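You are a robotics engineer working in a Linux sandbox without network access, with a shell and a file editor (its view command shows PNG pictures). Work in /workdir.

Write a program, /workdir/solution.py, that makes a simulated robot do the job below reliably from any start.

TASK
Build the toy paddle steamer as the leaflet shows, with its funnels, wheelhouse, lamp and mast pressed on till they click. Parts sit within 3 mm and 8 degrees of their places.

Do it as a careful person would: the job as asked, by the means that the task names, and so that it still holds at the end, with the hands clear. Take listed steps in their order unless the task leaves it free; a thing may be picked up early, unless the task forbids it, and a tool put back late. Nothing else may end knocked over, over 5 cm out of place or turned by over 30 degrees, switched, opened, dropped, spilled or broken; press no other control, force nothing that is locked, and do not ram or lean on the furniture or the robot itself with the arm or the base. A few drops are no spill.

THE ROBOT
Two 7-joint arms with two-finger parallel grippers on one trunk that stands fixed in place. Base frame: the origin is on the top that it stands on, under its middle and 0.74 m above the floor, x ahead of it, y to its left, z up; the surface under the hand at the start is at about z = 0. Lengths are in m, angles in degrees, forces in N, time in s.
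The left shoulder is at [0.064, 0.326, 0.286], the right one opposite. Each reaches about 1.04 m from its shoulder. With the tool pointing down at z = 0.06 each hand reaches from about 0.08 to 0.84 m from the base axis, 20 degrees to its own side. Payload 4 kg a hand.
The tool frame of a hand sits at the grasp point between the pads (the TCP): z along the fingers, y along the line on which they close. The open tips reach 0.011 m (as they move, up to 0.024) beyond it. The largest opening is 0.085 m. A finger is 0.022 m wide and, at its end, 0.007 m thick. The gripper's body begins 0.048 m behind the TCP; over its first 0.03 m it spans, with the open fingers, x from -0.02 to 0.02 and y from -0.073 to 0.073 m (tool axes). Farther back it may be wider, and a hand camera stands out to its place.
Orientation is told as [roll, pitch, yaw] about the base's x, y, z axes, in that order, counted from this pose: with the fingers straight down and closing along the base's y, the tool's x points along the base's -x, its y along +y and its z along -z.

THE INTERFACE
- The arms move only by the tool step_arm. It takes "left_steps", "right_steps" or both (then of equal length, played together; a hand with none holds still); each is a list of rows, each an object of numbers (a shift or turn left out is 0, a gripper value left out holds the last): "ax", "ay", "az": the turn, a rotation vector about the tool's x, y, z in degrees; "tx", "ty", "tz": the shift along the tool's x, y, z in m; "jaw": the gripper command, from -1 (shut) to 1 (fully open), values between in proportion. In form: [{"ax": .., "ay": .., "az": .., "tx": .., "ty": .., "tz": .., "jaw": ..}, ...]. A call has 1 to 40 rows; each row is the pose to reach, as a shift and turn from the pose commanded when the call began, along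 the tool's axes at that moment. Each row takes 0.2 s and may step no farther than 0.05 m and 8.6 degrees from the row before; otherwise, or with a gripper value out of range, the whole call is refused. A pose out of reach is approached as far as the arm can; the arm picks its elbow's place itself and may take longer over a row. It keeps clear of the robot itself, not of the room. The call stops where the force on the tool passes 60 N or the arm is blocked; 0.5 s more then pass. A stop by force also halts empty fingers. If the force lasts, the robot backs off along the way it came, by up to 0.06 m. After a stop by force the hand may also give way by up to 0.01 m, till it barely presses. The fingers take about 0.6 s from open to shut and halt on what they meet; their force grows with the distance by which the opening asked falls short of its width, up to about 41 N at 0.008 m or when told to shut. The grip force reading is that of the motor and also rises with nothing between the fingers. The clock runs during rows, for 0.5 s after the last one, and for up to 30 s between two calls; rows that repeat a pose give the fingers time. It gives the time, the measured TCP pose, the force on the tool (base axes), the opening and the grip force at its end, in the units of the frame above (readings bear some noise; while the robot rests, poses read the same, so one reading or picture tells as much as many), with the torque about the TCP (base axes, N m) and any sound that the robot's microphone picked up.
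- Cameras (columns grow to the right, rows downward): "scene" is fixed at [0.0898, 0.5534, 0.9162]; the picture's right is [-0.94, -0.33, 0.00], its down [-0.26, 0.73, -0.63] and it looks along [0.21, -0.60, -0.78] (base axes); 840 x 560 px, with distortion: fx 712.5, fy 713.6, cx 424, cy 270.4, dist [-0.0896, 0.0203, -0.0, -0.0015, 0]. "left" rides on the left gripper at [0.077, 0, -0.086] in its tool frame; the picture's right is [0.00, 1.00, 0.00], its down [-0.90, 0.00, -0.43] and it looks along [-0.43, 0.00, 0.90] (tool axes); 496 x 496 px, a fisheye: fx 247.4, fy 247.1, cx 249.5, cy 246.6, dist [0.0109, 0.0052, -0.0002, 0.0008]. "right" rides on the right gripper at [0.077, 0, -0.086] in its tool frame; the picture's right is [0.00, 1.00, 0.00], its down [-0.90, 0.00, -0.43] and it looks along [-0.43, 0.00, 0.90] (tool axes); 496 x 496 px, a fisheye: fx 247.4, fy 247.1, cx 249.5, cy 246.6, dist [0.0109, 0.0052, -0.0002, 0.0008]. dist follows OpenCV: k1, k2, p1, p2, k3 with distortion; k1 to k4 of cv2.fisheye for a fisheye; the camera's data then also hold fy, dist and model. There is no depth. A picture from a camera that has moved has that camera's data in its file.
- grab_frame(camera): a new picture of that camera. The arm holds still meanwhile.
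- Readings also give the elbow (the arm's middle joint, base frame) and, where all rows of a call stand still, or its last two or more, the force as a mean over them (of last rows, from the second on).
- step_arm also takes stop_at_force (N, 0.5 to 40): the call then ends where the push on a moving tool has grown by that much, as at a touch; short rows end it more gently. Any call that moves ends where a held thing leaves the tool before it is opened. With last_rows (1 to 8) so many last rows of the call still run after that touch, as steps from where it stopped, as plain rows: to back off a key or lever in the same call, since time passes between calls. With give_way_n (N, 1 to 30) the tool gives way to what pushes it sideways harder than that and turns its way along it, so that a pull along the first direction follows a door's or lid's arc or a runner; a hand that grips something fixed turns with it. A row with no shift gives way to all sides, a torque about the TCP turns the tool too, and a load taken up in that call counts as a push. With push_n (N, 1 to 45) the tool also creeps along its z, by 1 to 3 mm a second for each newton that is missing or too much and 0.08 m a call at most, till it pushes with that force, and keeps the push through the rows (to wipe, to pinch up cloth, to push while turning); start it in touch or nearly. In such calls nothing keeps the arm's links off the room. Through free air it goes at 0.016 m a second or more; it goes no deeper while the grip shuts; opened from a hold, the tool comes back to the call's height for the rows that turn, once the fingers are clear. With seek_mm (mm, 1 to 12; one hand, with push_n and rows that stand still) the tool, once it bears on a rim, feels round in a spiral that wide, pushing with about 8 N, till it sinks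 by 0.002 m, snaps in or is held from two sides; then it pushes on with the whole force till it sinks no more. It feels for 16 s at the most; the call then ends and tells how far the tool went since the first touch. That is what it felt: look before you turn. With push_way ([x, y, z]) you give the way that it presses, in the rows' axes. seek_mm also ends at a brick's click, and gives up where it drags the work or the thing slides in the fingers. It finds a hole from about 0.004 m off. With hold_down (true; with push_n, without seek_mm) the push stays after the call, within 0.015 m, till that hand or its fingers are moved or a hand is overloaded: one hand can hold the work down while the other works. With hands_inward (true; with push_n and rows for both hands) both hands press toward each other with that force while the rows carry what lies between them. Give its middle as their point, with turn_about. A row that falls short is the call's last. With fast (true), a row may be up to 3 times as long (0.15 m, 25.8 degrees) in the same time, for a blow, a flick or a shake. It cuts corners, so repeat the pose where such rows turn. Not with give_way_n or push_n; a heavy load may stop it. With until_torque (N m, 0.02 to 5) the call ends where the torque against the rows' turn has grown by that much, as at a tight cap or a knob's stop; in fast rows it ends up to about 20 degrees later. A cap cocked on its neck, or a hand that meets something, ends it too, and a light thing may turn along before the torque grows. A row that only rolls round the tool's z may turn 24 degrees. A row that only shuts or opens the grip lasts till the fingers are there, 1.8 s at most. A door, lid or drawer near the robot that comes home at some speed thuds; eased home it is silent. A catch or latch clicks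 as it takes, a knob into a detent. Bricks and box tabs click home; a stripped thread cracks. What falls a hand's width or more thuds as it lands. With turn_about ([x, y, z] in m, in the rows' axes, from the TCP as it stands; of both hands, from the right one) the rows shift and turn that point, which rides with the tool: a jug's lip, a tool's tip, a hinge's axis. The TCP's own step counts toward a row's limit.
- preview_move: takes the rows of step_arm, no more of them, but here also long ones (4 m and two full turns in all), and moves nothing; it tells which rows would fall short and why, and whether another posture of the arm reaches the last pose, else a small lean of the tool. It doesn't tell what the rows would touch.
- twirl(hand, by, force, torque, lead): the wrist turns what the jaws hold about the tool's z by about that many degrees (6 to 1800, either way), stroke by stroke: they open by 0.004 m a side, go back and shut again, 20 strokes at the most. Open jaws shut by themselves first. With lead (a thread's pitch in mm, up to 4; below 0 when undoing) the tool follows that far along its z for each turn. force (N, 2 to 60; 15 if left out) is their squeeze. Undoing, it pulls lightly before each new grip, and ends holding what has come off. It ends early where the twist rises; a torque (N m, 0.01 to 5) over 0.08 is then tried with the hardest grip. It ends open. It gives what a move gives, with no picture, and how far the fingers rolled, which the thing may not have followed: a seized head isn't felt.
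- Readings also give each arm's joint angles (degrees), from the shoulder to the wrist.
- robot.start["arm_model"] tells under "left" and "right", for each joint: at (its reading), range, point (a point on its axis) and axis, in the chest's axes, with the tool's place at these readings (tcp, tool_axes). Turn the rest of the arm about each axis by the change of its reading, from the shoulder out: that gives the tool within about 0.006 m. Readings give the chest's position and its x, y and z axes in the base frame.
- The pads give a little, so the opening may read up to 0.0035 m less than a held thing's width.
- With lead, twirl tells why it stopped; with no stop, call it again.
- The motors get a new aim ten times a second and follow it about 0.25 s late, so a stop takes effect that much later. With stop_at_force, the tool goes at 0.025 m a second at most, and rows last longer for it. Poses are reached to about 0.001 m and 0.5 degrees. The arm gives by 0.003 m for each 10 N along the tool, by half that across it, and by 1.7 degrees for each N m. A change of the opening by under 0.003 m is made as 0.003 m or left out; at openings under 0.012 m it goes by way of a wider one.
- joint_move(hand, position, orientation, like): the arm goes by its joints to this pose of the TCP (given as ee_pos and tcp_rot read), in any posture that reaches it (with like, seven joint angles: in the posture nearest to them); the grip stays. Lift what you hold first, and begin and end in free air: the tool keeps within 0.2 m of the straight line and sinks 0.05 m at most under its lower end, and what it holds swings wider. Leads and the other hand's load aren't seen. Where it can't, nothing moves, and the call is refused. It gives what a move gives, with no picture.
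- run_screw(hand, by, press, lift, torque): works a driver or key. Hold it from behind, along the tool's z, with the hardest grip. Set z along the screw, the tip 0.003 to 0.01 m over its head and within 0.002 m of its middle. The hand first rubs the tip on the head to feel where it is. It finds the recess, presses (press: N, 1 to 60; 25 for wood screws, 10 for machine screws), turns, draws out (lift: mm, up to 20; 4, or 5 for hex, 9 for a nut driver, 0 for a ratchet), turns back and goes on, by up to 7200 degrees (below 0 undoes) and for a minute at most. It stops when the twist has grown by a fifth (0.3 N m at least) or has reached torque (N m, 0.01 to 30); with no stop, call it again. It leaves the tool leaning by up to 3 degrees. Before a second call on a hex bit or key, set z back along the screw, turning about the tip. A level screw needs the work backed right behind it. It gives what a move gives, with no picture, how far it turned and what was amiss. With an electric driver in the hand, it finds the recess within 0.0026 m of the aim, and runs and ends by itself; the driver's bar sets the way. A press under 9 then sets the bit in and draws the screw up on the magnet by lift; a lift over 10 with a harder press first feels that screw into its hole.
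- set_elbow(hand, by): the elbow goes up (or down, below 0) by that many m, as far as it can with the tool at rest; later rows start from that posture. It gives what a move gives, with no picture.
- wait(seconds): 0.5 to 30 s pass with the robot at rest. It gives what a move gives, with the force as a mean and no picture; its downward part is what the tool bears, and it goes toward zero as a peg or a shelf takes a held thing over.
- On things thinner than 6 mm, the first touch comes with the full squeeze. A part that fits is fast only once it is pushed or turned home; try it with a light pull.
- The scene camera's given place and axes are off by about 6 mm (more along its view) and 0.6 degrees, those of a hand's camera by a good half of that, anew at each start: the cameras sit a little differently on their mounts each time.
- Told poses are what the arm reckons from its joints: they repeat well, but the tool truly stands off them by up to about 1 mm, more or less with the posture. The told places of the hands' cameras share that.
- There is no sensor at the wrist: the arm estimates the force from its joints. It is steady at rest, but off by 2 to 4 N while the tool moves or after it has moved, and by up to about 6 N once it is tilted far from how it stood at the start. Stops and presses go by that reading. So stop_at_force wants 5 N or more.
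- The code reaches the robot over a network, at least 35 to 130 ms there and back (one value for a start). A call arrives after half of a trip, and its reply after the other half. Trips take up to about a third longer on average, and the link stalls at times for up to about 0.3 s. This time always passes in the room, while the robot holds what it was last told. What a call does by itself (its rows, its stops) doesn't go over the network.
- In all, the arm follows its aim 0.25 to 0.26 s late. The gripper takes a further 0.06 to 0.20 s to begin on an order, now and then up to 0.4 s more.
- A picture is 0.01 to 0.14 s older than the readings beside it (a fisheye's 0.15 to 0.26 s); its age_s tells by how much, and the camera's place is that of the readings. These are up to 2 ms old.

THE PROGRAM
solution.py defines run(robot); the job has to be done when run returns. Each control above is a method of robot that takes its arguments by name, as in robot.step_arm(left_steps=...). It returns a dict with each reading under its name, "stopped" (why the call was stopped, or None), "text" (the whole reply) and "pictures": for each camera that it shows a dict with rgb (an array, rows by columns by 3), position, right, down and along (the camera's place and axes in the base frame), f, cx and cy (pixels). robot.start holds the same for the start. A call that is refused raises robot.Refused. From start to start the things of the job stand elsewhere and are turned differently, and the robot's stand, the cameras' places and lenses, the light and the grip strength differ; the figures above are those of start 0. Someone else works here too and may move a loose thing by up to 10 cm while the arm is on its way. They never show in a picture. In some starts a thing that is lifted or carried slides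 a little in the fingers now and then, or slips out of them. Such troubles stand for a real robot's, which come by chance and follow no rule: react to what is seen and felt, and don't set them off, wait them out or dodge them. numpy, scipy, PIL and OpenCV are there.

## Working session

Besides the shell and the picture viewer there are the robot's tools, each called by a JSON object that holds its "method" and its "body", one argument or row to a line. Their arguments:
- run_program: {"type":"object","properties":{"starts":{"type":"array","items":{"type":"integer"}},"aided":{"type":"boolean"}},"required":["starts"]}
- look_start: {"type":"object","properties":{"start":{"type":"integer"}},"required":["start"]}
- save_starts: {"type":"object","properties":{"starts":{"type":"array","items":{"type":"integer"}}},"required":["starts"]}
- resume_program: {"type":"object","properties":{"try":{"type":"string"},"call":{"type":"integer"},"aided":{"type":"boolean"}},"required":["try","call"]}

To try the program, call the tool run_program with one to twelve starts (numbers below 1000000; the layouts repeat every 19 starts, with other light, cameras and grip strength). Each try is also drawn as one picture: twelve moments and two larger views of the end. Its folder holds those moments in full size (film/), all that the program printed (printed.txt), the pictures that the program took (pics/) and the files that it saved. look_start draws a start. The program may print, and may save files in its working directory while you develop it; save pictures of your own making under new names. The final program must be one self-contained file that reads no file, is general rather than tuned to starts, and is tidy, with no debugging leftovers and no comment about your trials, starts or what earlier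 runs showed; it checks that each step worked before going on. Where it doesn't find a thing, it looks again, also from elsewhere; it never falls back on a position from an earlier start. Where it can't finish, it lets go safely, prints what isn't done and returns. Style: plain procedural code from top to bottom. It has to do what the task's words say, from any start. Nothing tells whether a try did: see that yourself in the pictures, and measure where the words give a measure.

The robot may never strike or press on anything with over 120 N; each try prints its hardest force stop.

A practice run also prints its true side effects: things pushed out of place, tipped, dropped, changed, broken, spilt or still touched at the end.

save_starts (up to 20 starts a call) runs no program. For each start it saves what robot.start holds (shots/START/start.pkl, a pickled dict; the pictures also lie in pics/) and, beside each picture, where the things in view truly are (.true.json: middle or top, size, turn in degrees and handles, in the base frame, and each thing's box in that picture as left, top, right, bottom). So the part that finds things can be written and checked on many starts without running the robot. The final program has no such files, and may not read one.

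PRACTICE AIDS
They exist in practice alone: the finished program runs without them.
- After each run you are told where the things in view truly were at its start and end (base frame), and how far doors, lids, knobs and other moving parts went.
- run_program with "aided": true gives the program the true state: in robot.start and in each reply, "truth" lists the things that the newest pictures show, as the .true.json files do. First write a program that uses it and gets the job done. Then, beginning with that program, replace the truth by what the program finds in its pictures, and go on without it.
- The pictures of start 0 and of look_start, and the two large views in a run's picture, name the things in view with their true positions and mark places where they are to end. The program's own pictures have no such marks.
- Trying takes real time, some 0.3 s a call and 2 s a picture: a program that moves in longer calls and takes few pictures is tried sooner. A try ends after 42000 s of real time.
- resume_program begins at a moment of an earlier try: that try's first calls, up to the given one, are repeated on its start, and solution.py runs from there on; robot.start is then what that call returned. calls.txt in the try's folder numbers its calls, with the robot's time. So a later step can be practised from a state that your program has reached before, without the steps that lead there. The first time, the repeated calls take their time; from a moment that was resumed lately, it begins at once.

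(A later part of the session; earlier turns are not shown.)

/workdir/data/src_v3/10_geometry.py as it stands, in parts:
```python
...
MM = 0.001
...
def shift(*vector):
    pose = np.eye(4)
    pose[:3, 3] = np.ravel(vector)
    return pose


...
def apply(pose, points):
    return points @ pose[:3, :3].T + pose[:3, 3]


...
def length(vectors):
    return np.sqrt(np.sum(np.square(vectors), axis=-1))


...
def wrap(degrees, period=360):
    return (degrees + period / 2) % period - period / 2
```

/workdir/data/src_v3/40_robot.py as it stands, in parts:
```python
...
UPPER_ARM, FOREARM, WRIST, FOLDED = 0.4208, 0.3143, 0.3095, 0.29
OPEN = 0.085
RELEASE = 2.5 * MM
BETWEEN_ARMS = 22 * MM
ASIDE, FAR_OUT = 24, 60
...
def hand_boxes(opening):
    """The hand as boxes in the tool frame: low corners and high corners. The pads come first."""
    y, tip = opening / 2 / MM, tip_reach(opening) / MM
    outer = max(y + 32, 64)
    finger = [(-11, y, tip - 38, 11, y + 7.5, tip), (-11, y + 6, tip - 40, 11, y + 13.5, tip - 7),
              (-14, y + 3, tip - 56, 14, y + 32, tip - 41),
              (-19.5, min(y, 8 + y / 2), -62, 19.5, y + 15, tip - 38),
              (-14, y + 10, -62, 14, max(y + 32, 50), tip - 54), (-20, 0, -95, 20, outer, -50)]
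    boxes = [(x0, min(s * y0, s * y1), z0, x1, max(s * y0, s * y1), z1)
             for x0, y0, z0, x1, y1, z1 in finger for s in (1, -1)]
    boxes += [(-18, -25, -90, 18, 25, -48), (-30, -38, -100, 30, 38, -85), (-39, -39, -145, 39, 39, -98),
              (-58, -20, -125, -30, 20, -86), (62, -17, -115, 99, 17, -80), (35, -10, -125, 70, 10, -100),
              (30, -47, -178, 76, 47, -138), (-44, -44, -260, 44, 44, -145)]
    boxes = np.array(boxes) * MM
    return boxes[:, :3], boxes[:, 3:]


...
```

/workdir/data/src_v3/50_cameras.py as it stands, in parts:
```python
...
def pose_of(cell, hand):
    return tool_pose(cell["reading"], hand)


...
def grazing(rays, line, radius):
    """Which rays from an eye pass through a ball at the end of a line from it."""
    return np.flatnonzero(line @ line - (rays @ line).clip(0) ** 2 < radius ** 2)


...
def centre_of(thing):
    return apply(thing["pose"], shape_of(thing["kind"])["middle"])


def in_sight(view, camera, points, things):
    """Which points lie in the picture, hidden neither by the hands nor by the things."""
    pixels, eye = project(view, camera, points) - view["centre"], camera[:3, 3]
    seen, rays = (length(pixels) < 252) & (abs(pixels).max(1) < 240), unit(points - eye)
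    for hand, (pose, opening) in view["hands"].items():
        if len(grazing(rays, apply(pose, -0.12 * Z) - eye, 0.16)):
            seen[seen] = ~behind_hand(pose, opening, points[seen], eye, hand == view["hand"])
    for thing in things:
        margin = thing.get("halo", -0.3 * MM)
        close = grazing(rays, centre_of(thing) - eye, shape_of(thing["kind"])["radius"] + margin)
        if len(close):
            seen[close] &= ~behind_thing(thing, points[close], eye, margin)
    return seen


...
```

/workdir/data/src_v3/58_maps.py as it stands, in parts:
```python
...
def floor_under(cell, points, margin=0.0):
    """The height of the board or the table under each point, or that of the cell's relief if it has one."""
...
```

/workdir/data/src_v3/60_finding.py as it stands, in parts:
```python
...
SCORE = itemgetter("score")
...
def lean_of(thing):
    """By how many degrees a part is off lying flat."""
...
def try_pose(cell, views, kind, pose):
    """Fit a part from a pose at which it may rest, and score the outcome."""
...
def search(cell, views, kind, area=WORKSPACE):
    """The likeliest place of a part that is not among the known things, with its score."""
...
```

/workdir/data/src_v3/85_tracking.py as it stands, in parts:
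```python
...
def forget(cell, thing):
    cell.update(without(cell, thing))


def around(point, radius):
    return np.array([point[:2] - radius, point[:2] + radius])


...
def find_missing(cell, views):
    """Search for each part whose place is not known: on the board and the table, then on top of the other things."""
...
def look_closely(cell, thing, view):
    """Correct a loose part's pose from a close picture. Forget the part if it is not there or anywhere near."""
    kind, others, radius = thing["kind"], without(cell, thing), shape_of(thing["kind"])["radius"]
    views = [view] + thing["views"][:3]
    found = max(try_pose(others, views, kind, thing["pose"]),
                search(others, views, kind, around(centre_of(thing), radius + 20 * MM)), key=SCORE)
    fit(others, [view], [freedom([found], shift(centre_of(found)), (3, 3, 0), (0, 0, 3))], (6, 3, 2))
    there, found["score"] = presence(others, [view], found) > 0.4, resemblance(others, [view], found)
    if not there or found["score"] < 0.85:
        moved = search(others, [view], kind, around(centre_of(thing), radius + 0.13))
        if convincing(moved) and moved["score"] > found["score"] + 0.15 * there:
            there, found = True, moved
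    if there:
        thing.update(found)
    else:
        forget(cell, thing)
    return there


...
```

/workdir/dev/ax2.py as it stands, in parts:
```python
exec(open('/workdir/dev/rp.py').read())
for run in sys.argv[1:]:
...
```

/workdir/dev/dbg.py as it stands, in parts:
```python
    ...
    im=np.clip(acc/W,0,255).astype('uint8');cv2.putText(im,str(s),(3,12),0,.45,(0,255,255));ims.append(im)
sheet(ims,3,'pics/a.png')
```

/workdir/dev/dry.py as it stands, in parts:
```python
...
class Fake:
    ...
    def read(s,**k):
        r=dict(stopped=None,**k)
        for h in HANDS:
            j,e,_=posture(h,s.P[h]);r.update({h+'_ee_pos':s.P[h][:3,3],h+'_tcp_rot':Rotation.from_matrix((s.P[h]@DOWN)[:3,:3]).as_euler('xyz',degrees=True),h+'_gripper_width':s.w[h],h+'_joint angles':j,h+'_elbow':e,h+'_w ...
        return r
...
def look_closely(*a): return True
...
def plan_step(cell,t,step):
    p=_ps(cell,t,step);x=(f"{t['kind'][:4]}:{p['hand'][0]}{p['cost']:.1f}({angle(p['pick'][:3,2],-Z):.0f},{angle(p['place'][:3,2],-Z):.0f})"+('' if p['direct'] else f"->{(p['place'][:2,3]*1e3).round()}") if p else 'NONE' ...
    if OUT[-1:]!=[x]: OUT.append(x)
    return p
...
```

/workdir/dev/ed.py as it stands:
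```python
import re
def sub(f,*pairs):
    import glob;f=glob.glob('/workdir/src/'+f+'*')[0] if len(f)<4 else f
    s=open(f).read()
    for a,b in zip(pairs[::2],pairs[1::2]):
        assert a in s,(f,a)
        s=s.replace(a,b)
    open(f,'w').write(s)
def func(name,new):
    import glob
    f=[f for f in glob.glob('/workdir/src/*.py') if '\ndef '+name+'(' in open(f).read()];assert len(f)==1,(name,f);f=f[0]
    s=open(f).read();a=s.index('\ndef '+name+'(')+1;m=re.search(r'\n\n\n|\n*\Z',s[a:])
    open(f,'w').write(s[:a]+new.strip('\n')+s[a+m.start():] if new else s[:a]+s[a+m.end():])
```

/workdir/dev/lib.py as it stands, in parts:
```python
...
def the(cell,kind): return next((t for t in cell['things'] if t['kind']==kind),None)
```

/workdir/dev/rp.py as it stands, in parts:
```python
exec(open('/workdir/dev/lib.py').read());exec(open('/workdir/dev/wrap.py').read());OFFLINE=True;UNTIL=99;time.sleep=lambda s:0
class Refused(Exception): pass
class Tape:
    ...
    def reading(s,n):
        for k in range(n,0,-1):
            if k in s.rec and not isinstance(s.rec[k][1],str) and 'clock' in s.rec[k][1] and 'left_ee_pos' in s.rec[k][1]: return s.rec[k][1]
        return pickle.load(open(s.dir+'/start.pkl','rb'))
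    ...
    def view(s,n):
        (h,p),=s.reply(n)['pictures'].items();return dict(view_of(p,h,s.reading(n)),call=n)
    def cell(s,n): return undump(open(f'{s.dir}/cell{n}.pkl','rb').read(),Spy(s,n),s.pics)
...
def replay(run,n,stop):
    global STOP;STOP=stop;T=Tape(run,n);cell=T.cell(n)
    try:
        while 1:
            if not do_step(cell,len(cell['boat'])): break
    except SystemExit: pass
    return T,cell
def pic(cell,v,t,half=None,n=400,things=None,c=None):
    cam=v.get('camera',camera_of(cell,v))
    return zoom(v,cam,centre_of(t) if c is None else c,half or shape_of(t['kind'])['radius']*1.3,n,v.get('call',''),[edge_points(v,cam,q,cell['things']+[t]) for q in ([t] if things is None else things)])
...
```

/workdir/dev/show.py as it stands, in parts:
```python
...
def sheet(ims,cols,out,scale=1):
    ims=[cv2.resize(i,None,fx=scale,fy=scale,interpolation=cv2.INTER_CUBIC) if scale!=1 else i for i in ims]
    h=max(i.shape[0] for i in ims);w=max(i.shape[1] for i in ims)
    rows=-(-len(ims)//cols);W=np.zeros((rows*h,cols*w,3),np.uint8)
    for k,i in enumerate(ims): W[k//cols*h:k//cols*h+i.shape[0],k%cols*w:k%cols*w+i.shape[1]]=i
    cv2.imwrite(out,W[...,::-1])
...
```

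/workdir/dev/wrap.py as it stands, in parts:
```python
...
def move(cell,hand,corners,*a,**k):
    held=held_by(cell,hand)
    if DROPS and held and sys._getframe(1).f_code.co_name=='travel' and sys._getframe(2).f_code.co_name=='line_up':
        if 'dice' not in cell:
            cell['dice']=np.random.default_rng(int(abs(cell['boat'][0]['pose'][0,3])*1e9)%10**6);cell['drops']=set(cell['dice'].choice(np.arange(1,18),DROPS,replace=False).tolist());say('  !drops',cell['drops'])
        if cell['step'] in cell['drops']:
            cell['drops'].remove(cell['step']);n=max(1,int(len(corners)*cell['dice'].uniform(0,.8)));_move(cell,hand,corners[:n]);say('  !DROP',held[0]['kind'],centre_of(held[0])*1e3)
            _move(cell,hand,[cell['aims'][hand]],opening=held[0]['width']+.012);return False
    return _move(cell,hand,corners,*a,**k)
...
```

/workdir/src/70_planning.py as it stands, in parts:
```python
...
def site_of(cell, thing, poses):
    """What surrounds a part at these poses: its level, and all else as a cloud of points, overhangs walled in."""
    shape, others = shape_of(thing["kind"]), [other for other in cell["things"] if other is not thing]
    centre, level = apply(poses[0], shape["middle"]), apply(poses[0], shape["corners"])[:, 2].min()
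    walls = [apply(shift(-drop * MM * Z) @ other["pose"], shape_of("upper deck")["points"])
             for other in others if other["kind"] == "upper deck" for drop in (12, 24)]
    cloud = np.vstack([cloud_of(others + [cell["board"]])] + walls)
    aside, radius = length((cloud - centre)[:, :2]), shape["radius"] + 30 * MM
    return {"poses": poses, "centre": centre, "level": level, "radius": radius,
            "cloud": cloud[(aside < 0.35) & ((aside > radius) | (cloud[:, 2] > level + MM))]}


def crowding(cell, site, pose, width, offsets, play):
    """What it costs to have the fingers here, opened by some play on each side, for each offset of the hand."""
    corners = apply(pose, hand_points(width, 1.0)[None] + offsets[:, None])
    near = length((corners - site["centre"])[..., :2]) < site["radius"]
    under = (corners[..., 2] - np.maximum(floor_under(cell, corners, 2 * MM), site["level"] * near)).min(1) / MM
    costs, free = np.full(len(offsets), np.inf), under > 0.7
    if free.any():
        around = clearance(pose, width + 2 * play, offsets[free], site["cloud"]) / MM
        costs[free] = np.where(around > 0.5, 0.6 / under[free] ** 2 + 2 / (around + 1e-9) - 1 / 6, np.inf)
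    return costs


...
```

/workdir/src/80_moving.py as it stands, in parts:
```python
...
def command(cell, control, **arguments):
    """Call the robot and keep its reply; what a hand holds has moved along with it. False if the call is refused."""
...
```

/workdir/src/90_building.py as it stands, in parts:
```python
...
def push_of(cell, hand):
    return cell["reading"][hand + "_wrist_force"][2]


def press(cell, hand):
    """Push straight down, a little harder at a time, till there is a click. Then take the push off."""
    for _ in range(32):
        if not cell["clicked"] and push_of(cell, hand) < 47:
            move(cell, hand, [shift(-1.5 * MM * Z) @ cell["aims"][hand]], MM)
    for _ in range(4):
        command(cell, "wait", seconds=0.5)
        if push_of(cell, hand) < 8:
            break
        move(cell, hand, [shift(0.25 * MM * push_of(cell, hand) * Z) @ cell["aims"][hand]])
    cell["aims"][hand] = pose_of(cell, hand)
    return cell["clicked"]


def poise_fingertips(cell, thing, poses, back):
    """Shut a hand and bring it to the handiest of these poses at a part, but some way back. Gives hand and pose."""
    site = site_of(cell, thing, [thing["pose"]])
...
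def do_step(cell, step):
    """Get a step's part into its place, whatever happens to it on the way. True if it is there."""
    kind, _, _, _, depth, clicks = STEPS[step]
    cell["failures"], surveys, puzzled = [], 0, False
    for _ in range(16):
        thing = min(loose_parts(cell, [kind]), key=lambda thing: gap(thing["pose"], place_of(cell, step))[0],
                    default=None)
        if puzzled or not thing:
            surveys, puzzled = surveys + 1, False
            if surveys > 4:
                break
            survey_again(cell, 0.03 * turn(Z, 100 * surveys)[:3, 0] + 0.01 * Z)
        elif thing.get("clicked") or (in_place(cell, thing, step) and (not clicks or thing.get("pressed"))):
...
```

```bash
cd /workdir; for r in 021_start118 021_start122; do awk '/STEP 15/,/STEP 16/' runs/$r/log.txt | grep -v " press \|travel\|park" | cut -c1-200 | head -30; done; grep -h -A22 "STEP 15" runs/021_*/log.txt | grep "held\|STEP 15" | cut -c1-160
```

```text
STEP 15 barrel call 527 MB 283
  plan barrel (1.42, 'right', 0.006, 0, 0) 3.0s
  close 530 True 1.01 [ 544.5 -364.1   10. ] moved [ 0.2  1.5 -0. ] [0. 0. 0.]
  plan barrel (0.98, 'right', 0.006, 0, 0) 4.0s
    531 1298s/3196 r take 2 [ 540.9 -363.8   54.8] F [ 1. -1.  0.] w32.4 el35
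    532 1300s/3197 r take 6 [ 540.6 -364.    28.9] F [ 1. -1.  1.] w32.4 el35
    533 1301s/3199 r set_fingers 1 [ 540.7 -364.    28.8] F [ 2. -1.  1.] w19.7 el35
    534 1302s/3200 r rise 3 [ 540.2 -364.3   53.5] F [ 1. -1.  1.] w19.7 el36
    538 1316s/3222 l look_across 26 [204.1  20.7 120.4] F [-1.  2.  1.] w85.2 el72
  held True 0.48 hull [ 0.7 -0.5  0. ] [ 0.  -0.   0.4] slid [ 3.6  0.8 -2.6] [  0.4 -13.2   1.1] off [ 1.7  0.4 19.2] [ 0.3 13.  -0. ]
    541 1320s/3229 r line_up 2 [ 353.1 -113.3  101.9] F [ 1. -1. -0.] w19.7 el61
  held True 1.13 hull [-0.   0.1  0. ] [ 0.  -0.  -0.5] slid [-3.5 -0.   2.9] [-0.3 12.8 -0.5] off [-2.1  1.2 15.4] [ -0.3 -12.5  -0. ]
    546 1326s/3241 r line_up 2 [ 355.6 -105.   106.1] F [ 1. -1.  1.] w19.7 el28
  held True 0.46 hull [ 0.1 -0.1 -0. ] [-0.  -0.   0.2] slid [ 0.7 -0.2  0.6] [-0.3  7.1  0.4] off [ 2.3 -0.2 17.8] [-0.1 -7.1 -0. ]
    551 1332s/3252 r line_up 1 [ 355.3 -104.4  105.7] F [ 1. -2.  0.] w19.7 el22
  held True 0.44 hull [ 0.2 -0.1  0. ] [-0.   0.   0.3] slid [ 5.6 -0.3 -1.7] [ 0.1  0.6 -0. ] off [ 5.6  0.3 18.2] [ 0.2 -0.5 -0. ]
    556 1337s/3263 r line_up 1 [ 355.2 -109.6  105.6] F [ 0. -2. -0.] w19.7 el20
  held True 0.57 hull [0.  0.1 0. ] [0.  0.  0.2] slid [-6.3  0.1  2. ] [ 0.1 -0.3  0. ] off [-6.5 -0.2 16.7] [-0.1  0.1 -0. ]
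    561 1343s/3275 r line_up 1 [ 355.  -103.3  106.4] F [ 1. -2.  1.] w19.2 el21
  !set_down barrel
    563 1351s/3288 r set_down 10 [ 364.3 -250.3   39.1] F [ 1. -1.  2.] w19.2 el17 {'stopped': 'stopped in row 10 (right hand): the force on the tool changed by as much as was asked; the commanded pos
    564 1352s/3290 r set_fingers 1 [ 364.3 -250.4   39. ] F [ 1. -1.  1.] w25.7 el17
    565 1354s/3291 r rise 4 [ 364.1 -250.6   89.3] F [ 1. -1.  1.] w25.7 el17
  !survey_again
    569 1361s/3298 l raise_elbow 0 [535.4 369.7 269.3] F [ 0.  2. -1.] w85.2 el52
  !forget mast
  found 7s mast 0.81 [ 455 -280   50] 0
  plan barrel (1.12, 'right', 0.006, 8, 8) 2.3s
  close 606 True 0.96 [ 365.  -250.2   19. ] moved [-0.8  0.3  0. ] [ 0.  0. -0.]
  plan barrel (0.66, 'right', 0.006, 8, 8) 2.5s
STEP 15 barrel call 423 MB 242
  plan barrel (1.16, 'right', 0.006, 1, 0) 4.9s
  close 426 True 0.87 [ 453.2 -297.3   19.1] moved [-0.1  0.6  1.3] [0.  1.5 0. ]
  plan barrel (0.72, 'right', 0.006, 1, 0) 3.8s
    427 1076s/2831 r take 2 [ 450.  -297.7   63.8] F [-1. -1. -0.] w31.9 el23
    428 1078s/2832 r take 6 [ 449.3 -297.6   37.7] F [-0. -1.  0.] w31.9 el23
    429 1078s/2834 r set_fingers 1 [ 449.5 -297.5   37.7] F [ 0. -1. -0.] w20.9 el22
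    430 1080s/2836 r rise 3 [ 449.7 -297.2   62.3] F [-2. -1. -1.] w20.9 el22
    434 1092s/2857 l look_across 14 [443.7  -5.5 173. ] F [-4.  1.  1.] w85.1 el71
  held True 0.43 hull [-0.2  1.3  0. ] [ 0.  -0.  -0.5] slid [-4.9 -0.4 -2.6] [ 0.2 16.4 -0.2] off [ -7.3   4.2 -20.9] [11.7 11.6 -0. ]
  !set_down barrel
    438 1103s/2876 r set_down 9 [ 450.7 -297.5   37.8] F [-1. -1.  4.] w20.9 el21
    439 1105s/2880 r set_fingers 1 [ 450.6 -297.5   37.7] F [-0. -1. -0.] w25.5 el21
    440 1106s/2881 r rise 4 [ 450.7 -297.8   87.8] F [-2. -1. -2.] w25.5 el22
  !survey_again
    445 1121s/2895 l raise_elbow 0 [534.6 369.5 270.3] F [-0.  0.  1.] w85.1 el62
    464 1151s/2923 r raise_elbow 0 [ 535.  -310.8  269.5] F [-2. -1. -0.] w85.1 el58
  !forget barrel
  !forget mast
  found 27s barrel 1.08 [ 495 -307   10] 0; mast 0.76 [ 404 -281   50] 0
  plan barrel (1.36, 'right', 0.006, 0, 0) 6.4s
  close 483 True 1.04 [ 495.  -306.6   10. ] moved [ 0.5  0.4 -0. ] [-0.  0. -0.]
  plan barrel (1.06, 'right', 0.006, 0, 0) 6.9s
    484 1224s/3055 r take 2 [ 493.8 -312.3   55. ] F [-2. -2. -1.] w32.3 el36
    485 1226s/3056 r take 6 [ 493.  -311.8   29.1] F [-1. -1. -0.] w32.3 el35
    486 1227s/3058 r set_fingers 1 [ 493.8 -311.7   29.3] F [-2. -2. -0.] w20.9 el35
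    487 1228s/3060 r rise 3 [ 493.4 -311.8   54. ] F [-2. -1. -2.] w20.9 el36
    491 1241s/3078 l look_across 28 [436.6  32.   92.2] F [-2.  0.  2.] w85.1 el115
  held True 0.78 hull [-0.5  0.4 -0. ] [-0.   0.  -0.2] slid [-0.1  0.4 -0. ] [-0.2 -4.5 -0.1] off [ 0.1 -1.4 16.6] [-4.5 -0.3  0. ]
    494 1245s/3088 r line_up 1 [ 305.1 -109.4  106.5] F [-0. -1. -1.] w20.9 el47
STEP 15 barrel call 527 MB 283
  held True 0.48 hull [ 0.7 -0.5  0. ] [ 0.  -0.   0.4] slid [ 3.6  0.8 -2.6] [  0.4 -13.2   1.1] off [ 1.7  0.4 19.2] [ 0.3 13.  -0. ]
  held True 1.13 hull [-0.   0.1  0. ] [ 0.  -0.  -0.5] slid [-3.5 -0.   2.9] [-0.3 12.8 -0.5] off [-2.1  1.2 15.4] [ -0.3 -12.5  -0. ]
  held True 0.46 hull [ 0.1 -0.1 -0. ] [-0.  -0.   0.2] slid [ 0.7 -0.2  0.6] [-0.3  7.1  0.4] off [ 2.3 -0.2 17.8] [-0.1 -7.1 -0. ]
  held True 0.44 hull [ 0.2 -0.1  0. ] [-0.   0.   0.3] slid [ 5.6 -0.3 -1.7] [ 0.1  0.6 -0. ] off [ 5.6  0.3 18.2] [ 0.2 -0.5 -0. ]
  held True 0.57 hull [0.  0.1 0. ] [0.  0.  0.2] slid [-6.3  0.1  2. ] [ 0.1 -0.3  0. ] off [-6.5 -0.2 16.7] [-0.1  0.1 -0. ]
STEP 15 barrel call 483 MB 268
  held True 0.69 hull [ 0.3 -0.3  0. ] [ 0.  -0.   0.1] slid [0.4 0.3 0.2] [ 0.2  0.2 -0.1] off [ 0.3  0.5 17.2] [ 0.3  0.1 -0. ]
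STEP 15 barrel call 466 MB 242
  held True 0.77 hull [0.4 0.2 0. ] [-0. -0.  0.] slid [-0.3 -0.5  0.3] [-0.  -3.4  0.2] off [-1.3  0.6 17.8] [ 2.6  2.4 -0. ]
  held True 0.71 hull [-0.2 -0.1  0. ] [-0. -0. -0.] slid [-0.1  0.4 -0.1] [-0.1 -0.1 -0.1] off [ 0.3  0.5 18. ] [ 0.   0.1 -0. ]
STEP 15 barrel call 459 MB 242
  held True 0.79 hull [-0.4  0.4  0. ] [-0. -0. -0.] slid [-0.4 -0.3  0. ] [-0.1  0.6  0.1] off [-0.4 -0.9 18.4] [-0.6 -0.4 -0. ]
STEP 15 barrel call 423 MB 242
  held True 0.43 hull [-0.2  1.3  0. ] [ 0.  -0.  -0.5] slid [-4.9 -0.4 -2.6] [ 0.2 16.4 -0.2] off [ -7.3   4.2 -20.9] [11.7 11.6 -0. ]
STEP 15 barrel call 484 MB 279
  held True 0.92 hull [ 0.7  0.5 -0. ] [-0.  -0.   0.2] slid [ 0.8  0.4 -0.3] [-0.1  0.1  0.2] off [ 1.2 -0.2 17.7] [-0.1 -0.1 -0. ]
STEP 15 barrel call 444 MB 257
  held True 0.96 hull [0.4 0.5 0. ] [0. 0. 0.] slid [0.5 0.1 0.2] [ 0.1 -0.1 -0.2] off [-1.8  1.3 17.5] [ 0.  -0.1 -0. ]
STEP 15 barrel call 398 MB 239
  held True 1.14 hull [-0.2  0.2 -0. ] [ 0. -0.  0.] slid [ 0.8  0.7 -0. ] [-0.  -0.2 -0.1] off [  0.5  -1.2 -18.2] [-0.2  0.2 -0. ]
STEP 15 barrel call 411 MB 240
  held True 1.19 hull [0.3 0.2 0. ] [ 0.  -0.   0.1] slid [ 0.5 -0.4 -0. ] [ 0.  -0.2 -0.2] off [-0.6 -0.4 17.8] [ 0.1  0.5 -0. ]
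```

```bash
cd /workdir; export OMP_NUM_THREADS=1; cat > /tmp/a.py <<'E'
exec(open('/workdir/dev/rp.py').read())
ims=[];CASES=[]
_f=find_in_fingers
def find_in_fingers(cell,t,views,pads):
    was=dict(t);CASES.append((dict(cell,robot=None,things=[dict(q) for q in cell['things'] if q is not t]),was,views,pads));_f(cell,t,views,pads)
    for v in views: ims.append(pic(cell,v,t,0.025,300,things=[]));ims.append(pic(cell,v,t,0.025,300,things=[was,t]))
say=lambda *a:None
replay('021_start118',527,555);replay('021_start122',423,437)
sheet(ims,4,'pics/a.png')
E
python /tmp/a.py
```

```text
tape ends 556 step_arm
tape ends 438 step_arm
```

View /workdir/pics/a.png

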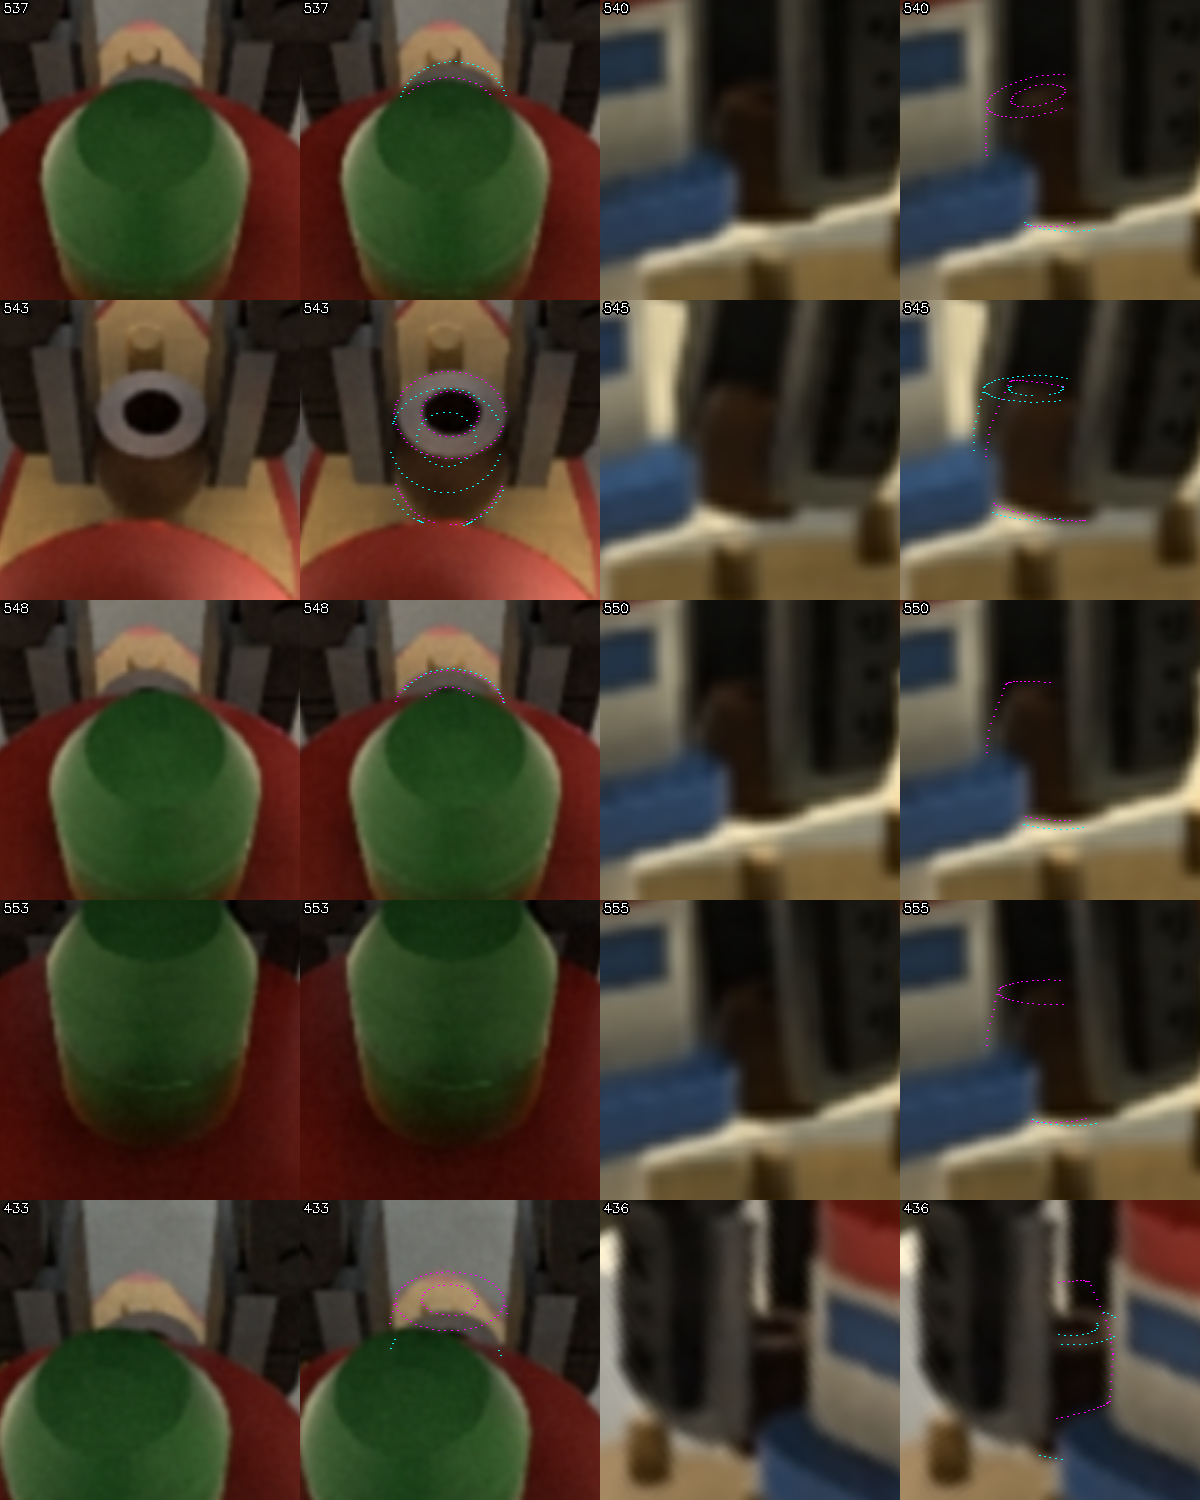

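```bash
cd /workdir; for r in 118 125 123 119 124; do echo == $r; awk '/STEP 16/,/STEP 17/' runs/021_start$r/log.txt | grep "plan\| press \|down\|seen\|aside" | cut -c1-130 | sed 's/[0-9]*s\/[0-9]* //; s/el[0-9]*//'| tail -24; grep "axle offset" runs/021_start$r/log.txt | head -1; done
```

```text
== 118
  plan mast (0.64, 'right', 0.006, 0, 0) 1.0s
    637 r down 8 [ 355.  -133.8  133.1] F [ 0. -2.  0.] w10.1 
    638 r down 4 [ 355.6 -134.   125.9] F [-0. -3.  4.] w10.1 
    639 r press 2 [ 355.8 -133.9  125.8] F [-1. -4.  8.] w10.1 
    640 r press 2 [ 355.8 -134.   125.7] F [ 0. -3. 10.] w10.1 
    641 r press 2 [ 356.6 -133.5  125.6] F [-1. -3. 14.] w10.1 
    642 r press 2 [ 357.1 -133.2  125.3] F [ 1. -2. 16.] w10.1 
    643 r press 2 [ 358.3 -132.6  125. ] F [ 1. -2. 18.] w9.6 
    644 r press 2 [ 358.7 -132.4  124.7] F [ 2. -2. 18.] w9.6 
    645 r press 2 [ 359.2 -132.3  124.7] F [ 2. -2. 22.] w9.6 
    646 r press 2 [ 359.1 -132.4  123.9] F [ 1. -3. 23.] w9.6 
    647 r press 2 [ 359.1 -132.2  123. ] F [ 1. -4. 24.] w9.6 
    648 r press 2 [ 358.9 -132.4  121.7] F [ 1. -1. 23.] w9.6 
    649 r press 2 [ 359.  -132.1  120. ] F [ 0. -2. 26.] w9.6 
    650 r press 2 [ 358.7 -132.2  118.7] F [ 1. -3. 25.] w9.6 
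    651 r press 2 [ 358.9 -132.3  117.8] F [ 0. -4. 26.] w9.6 
    652 r press 2 [ 359.  -132.3  116.4] F [-2. -5. 30.] w9.6 
    653 r press 2 [ 358.7 -132.5  115.1] F [-2. -2. 30.] w9.6 
    654 r press 2 [ 358.9 -132.3  113.9] F [-2. -4. 31.] w9.6 
    655 r press 2 [ 357.2 -133.9  111.7] F [-1. -6. 27.] w9.6  {'heard': 'snap'}
    657 r press 1 [ 357.2 -133.4  110.7] F [ 2. -4. 15.] w9.6 
    659 r press 1 [ 357.2 -133.4  110.9] F [1. 0. 4.] w9.6 
  aside [131.1   0. ] yaws [-89.3, -89.3, -90.0]
  seen mast True True 0.78 hull [ 0. -1. -0.] [-0.  -0.   0.4] off [ 0.2  0.1 -0.4] [-0.3 -0.8 -0. ]
  axle offset -4.1 701
== 125
  plan mast (0.94, 'right', 0.006, 0, 0) 1.4s
  plan mast (0.53, 'right', 0.006, 0, 0) 1.2s
    435 r down 8 [ 307.9 -131.6  133.4] F [ 1. -1.  2.] w9.9 
    436 r down 4 [ 308.  -131.8  126.2] F [ 1. -2.  6.] w9.9 
    437 r press 2 [ 308.3 -131.8  126. ] F [ 1. -2.  8.] w9.9 
    438 r press 2 [ 308.4 -131.7  125.8] F [-0. -2. 13.] w9.9 
    439 r press 2 [ 308.5 -131.4  125.7] F [ 1. -3. 13.] w9.9 
    440 r press 2 [ 309.1 -130.8  125.2] F [ 2. -1. 17.] w9.9 
    441 r press 2 [ 310.2 -129.7  124.8] F [ 1.  0. 20.] w9.9 
    442 r press 2 [ 311.1 -129.3  124.8] F [ 0. -0. 22.] w9.9 
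    443 r press 2 [ 310.7 -129.3  124. ] F [ 1. -1. 23.] w9.9 
    444 r press 2 [ 311.  -129.4  123.3] F [-1. -2. 26.] w9.9 
    445 r press 2 [ 310.8 -129.2  122.5] F [ 0. -2. 27.] w9.6 
    446 r press 2 [ 311.1 -129.3  121.3] F [-0. -2. 27.] w9.6 
    447 r press 2 [ 311.1 -129.4  120.1] F [ 0. -1. 28.] w9.6 
    448 r press 2 [ 310.9 -129.2  118.9] F [-0. -2. 34.] w9.6 
    449 r press 2 [ 311.1 -129.   117.9] F [ 0. -2. 31.] w9.6 
    450 r press 2 [ 310.6 -129.4  116.6] F [ 1. -1. 27.] w9.6 
    451 r press 2 [ 310.3 -130.   114.5] F [-2.  0. 31.] w9.6 
    452 r press 2 [ 310.9 -129.8  113. ] F [-1.  0. 27.] w9.6 
    453 r press 2 [ 309.7 -131.   111. ] F [-4. -4. 30.] w9.6  {'heard': 'snap'}
    455 r press 1 [ 309.9 -131.7  110.1] F [-1. -2. 10.] w9.6 
  aside [130.5  -0.3] yaws [-89.0, -89.3, -89.0]
  seen mast True True 0.72 hull [-0.1 -0.1  0. ] [-0. -0.  0.] off [-0.   0.1 -0.4] [-0.3 -0.7 -0. ]
  axle offset -4.1 501
== 123
  plan mast (0.94, 'right', 0.006, 0, 0) 1.5s
  plan mast (0.47, 'right', 0.006, 0, 0) 1.3s
    518 r down 8 [ 305.4 -130.9  133.3] F [1. 1. 4.] w10.1 
    519 r down 4 [ 304.8 -131.5  126.2] F [0. 0. 9.] w10.1 
    520 r press 2 [ 304.9 -131.3  126.1] F [-0. -0. 11.] w10.1 
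    521 r press 2 [ 305.7 -130.8  125.9] F [ 0. -1. 14.] w10.1 
    522 r press 2 [ 304.7 -131.8  125. ] F [-2. -3. 17.] w10.1  {'heard': 'snap'}
    524 r press 1 [ 304.9 -131.7  125.2] F [ 1. -2.  6.] w10.1 
  aside [130.5   0.5] yaws [-89.8, -89.5, -88.9]
  seen mast True True 0.72 hull [-0.2 -0.1 -0. ] [ 0. -0. -0.] off [-0.5  0.3  0.1] [-0.1  0.  -0. ]
  axle offset 1.9 565
== 119
  plan mast (0.94, 'right', 0.006, 0, 0) 1.8s
  plan mast (0.53, 'right', 0.006, 0, 0) 1.6s
    517 r down 8 [ 307.2 -134.   133.4] F [ 1. -0.  2.] w10.0 
    518 r down 4 [ 307.  -134.4  126.1] F [ 1. -0.  7.] w10.0 
    519 r press 2 [ 307.2 -134.2  125.9] F [ 1. -1.  9.] w10.0 
    520 r press 2 [ 307.8 -134.   125.4] F [ 2. -2. 12.] w10.0  {'heard': 'snap'}
    522 r press 1 [ 307.1 -134.5  125.1] F [ 1. -1.  4.] w10.0 
  aside [130.7   0.3] yaws [-89.8, -89.7, -90.2]
  seen mast True True 0.73 hull [ 0.1  0.  -0. ] [ 0.   0.  -0.1] off [-0.2 -0.1 -0.1] [-0.4 -0.1 -0. ]
  axle offset -0.4 569
== 124
  plan mast (0.94, 'right', 0.006, 0, 0) 1.4s
  plan mast (0.48, 'right', 0.006, 0, 0) 1.6s
    478 r down 8 [ 305.4 -134.   132.6] F [ 0. -2. -1.] w10.0 
    479 r down 4 [ 306.2 -133.9  127. ] F [ 2. -0.  1.] w10.0  {'stopped': 'stopped in row 4 (right hand): the forc
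    480 r press 2 [ 306.4 -133.6  126.7] F [ 1. -1.  6.] w10.0 
    481 r press 2 [ 306.5 -133.4  126.7] F [ 1. -1.  8.] w10.0 
    482 r press 2 [ 306.5 -133.6  126.6] F [ 1. -1. 10.] w10.0 
    483 r press 2 [ 307.4 -133.4  126.1] F [ 2.  0. 13.] w10.0 
    484 r press 2 [ 307.6 -132.5  125.7] F [ 2. -0. 14.] w10.0 
    485 r press 2 [ 306.6 -133.7  124.8] F [-0. -3. 15.] w10.0  {'heard': 'snap'}
    487 r press 1 [ 306.9 -133.8  124.9] F [ 1. -1.  8.] w10.0 
  aside [130.7   0.6] yaws [-89.7, -89.6, -89.7]
  seen mast True True 0.76 hull [-0.2  0.   0. ] [ 0.  -0.   0.1] off [-0.1 -0.3 -0.1] [-0.3 -0.2  0. ]
  axle offset 0.6 546
```

```bash
cd /workdir; cp -r src data/src_v4; export OMP_NUM_THREADS=1; cat > /tmp/e.py <<'E'
exec(open('/workdir/dev/ed.py').read())
sub('40','(-44, -44, -260, 44, 44, -145)]','(-44, -44, -260, 44, 44, -145), (-52, -52, -360, 52, 52, -260)]',
 'OPEN = 0.085\n','OPEN = 0.085\nLENS = np.array([0.077, 0, -0.086])\n')
sub('50','len(grazing(rays, apply(pose, -0.12 * Z) - eye, 0.16))','len(grazing(rays, apply(pose, -0.17 * Z) - eye, 0.21))')
sub('70','''apply(poses[0], shape["corners"])[:, 2].min()
''','''apply(poses[0], shape["corners"])[:, 2].min()
    if lean_of(dict(thing, pose=poses[0])) > 12:
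        level = max(level - 30 * MM, floor_under(cell, centre))
''','cloud[(aside < 0.35)','cloud[(aside < 0.45)',
'''        costs[free] = np.where(around > 0.5, 0.6 / under[free] ** 2 + 2 / (around + 1e-9) - 1 / 6, np.inf)
    return costs''','''        costs[free] = np.where(around > 0.5, 0.6 / under[free] ** 2 + 2 / (around + 1e-9) - 1 / 6, np.inf)
        costs += 1.5 * screened(site, pose)
    return costs''',
'def crowding(','''def screened(site, pose):
    """Whether something would stand between the hand's camera and the part, with both a little above the site."""
    eye, line = apply(pose, LENS) + 12 * MM * Z, site["centre"] - apply(pose, LENS)
    points = site["cloud"][site["cloud"][:, 2] > site["centre"][2] + 12 * MM] - eye
    along = (points @ line / (line @ line)).clip(0, 1)
    return (length(points - along[:, None] * line) < 5 * MM).any()


def crowding(''')
sub('85','''    found = max(try_pose(others, views, kind, thing["pose"]),
                search(others, views, kind, around(centre_of(thing), radius + 20 * MM)), key=SCORE)
''','''    found = try_pose(others, views, kind, thing["pose"])
    nearby = search(others, views, kind, around(centre_of(thing), radius + 20 * MM))
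    found = nearby if nearby["score"] > found["score"] + 0.03 else found
''')
func('press','''def press(cell, hand):
    """Push down, a little harder at a time, till there is a click, and steer against the arm's drift. Then ease off."""
    began, steered = pose_of(cell, hand)[:3, 3], np.zeros(3)
    for _ in range(32):
        if not cell["clicked"] and push_of(cell, hand) < 47:
            steer = np.clip(steered + (began - pose_of(cell, hand)[:3, 3]) * (X + Y), -5 * MM, 5 * MM) - steered
            steered += steer
            move(cell, hand, [shift(steer - 1.5 * MM * Z) @ cell["aims"][hand]], MM)
    for _ in range(4):
        command(cell, "wait", seconds=0.5)
        if push_of(cell, hand) < 8:
            break
        steered /= 2
        move(cell, hand, [shift(0.25 * MM * push_of(cell, hand) * Z - steered) @ cell["aims"][hand]])
    cell["aims"][hand] = pose_of(cell, hand)
    return cell["clicked"]''')
sub('90','for _ in range(16):','for _ in range(24):')
sub('/workdir/dev/wrap.py',"uniform(0,.8)","uniform(.15,1.1)")
E
python /tmp/e.py; cat > /tmp/a.py <<'E'
exec(open('/workdir/dev/rp.py').read())
T=Tape('021_start127',119);cell=T.cell(119);cell['reading']=T.reading(171)
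t=the(cell,'upper deck');forget(cell,t)
views=[T.view(k) for k in sorted(T.pics) if 131<k<=168]
find_missing(cell,views)
t=the(cell,'upper deck');look_closely(cell,t,T.view(171))
p=plan_step(cell,t,4);print(p)
E
python /tmp/a.py
```

```text
  !forget upper deck
  found 41s upper deck 0.68 [313  -4 111] 45
  close 119 True 0.94 [312.6  -4.1 110.8] moved [-0.2 -0.2 -0.2] [ 0. -0.  0.]
  plan upper deck (2.57, 'right', 0.006, 45, 0) 2.4s
{'cost': np.float64(2.5704163484485596), 'hand': 'right', 'width': 0.054, 'play': 0.006, 'pick': array([[-0. ,  0.7, -0.7,  0.3],
       [ 1. , -0. , -0. , -0. ],
       [-0. , -0.7, -0.7,  0.1],
       [ 0. ,  0. ,  0. ,  1. ]]), 'place': array([[ 0. ,  1. ,  0. ,  0.3],
       [ 1. , -0. ,  0. , -0. ],
       [ 0. ,  0. , -1. ,  0.1],
       [ 0. ,  0. ,  0. ,  1. ]]), 'direct': True}
```

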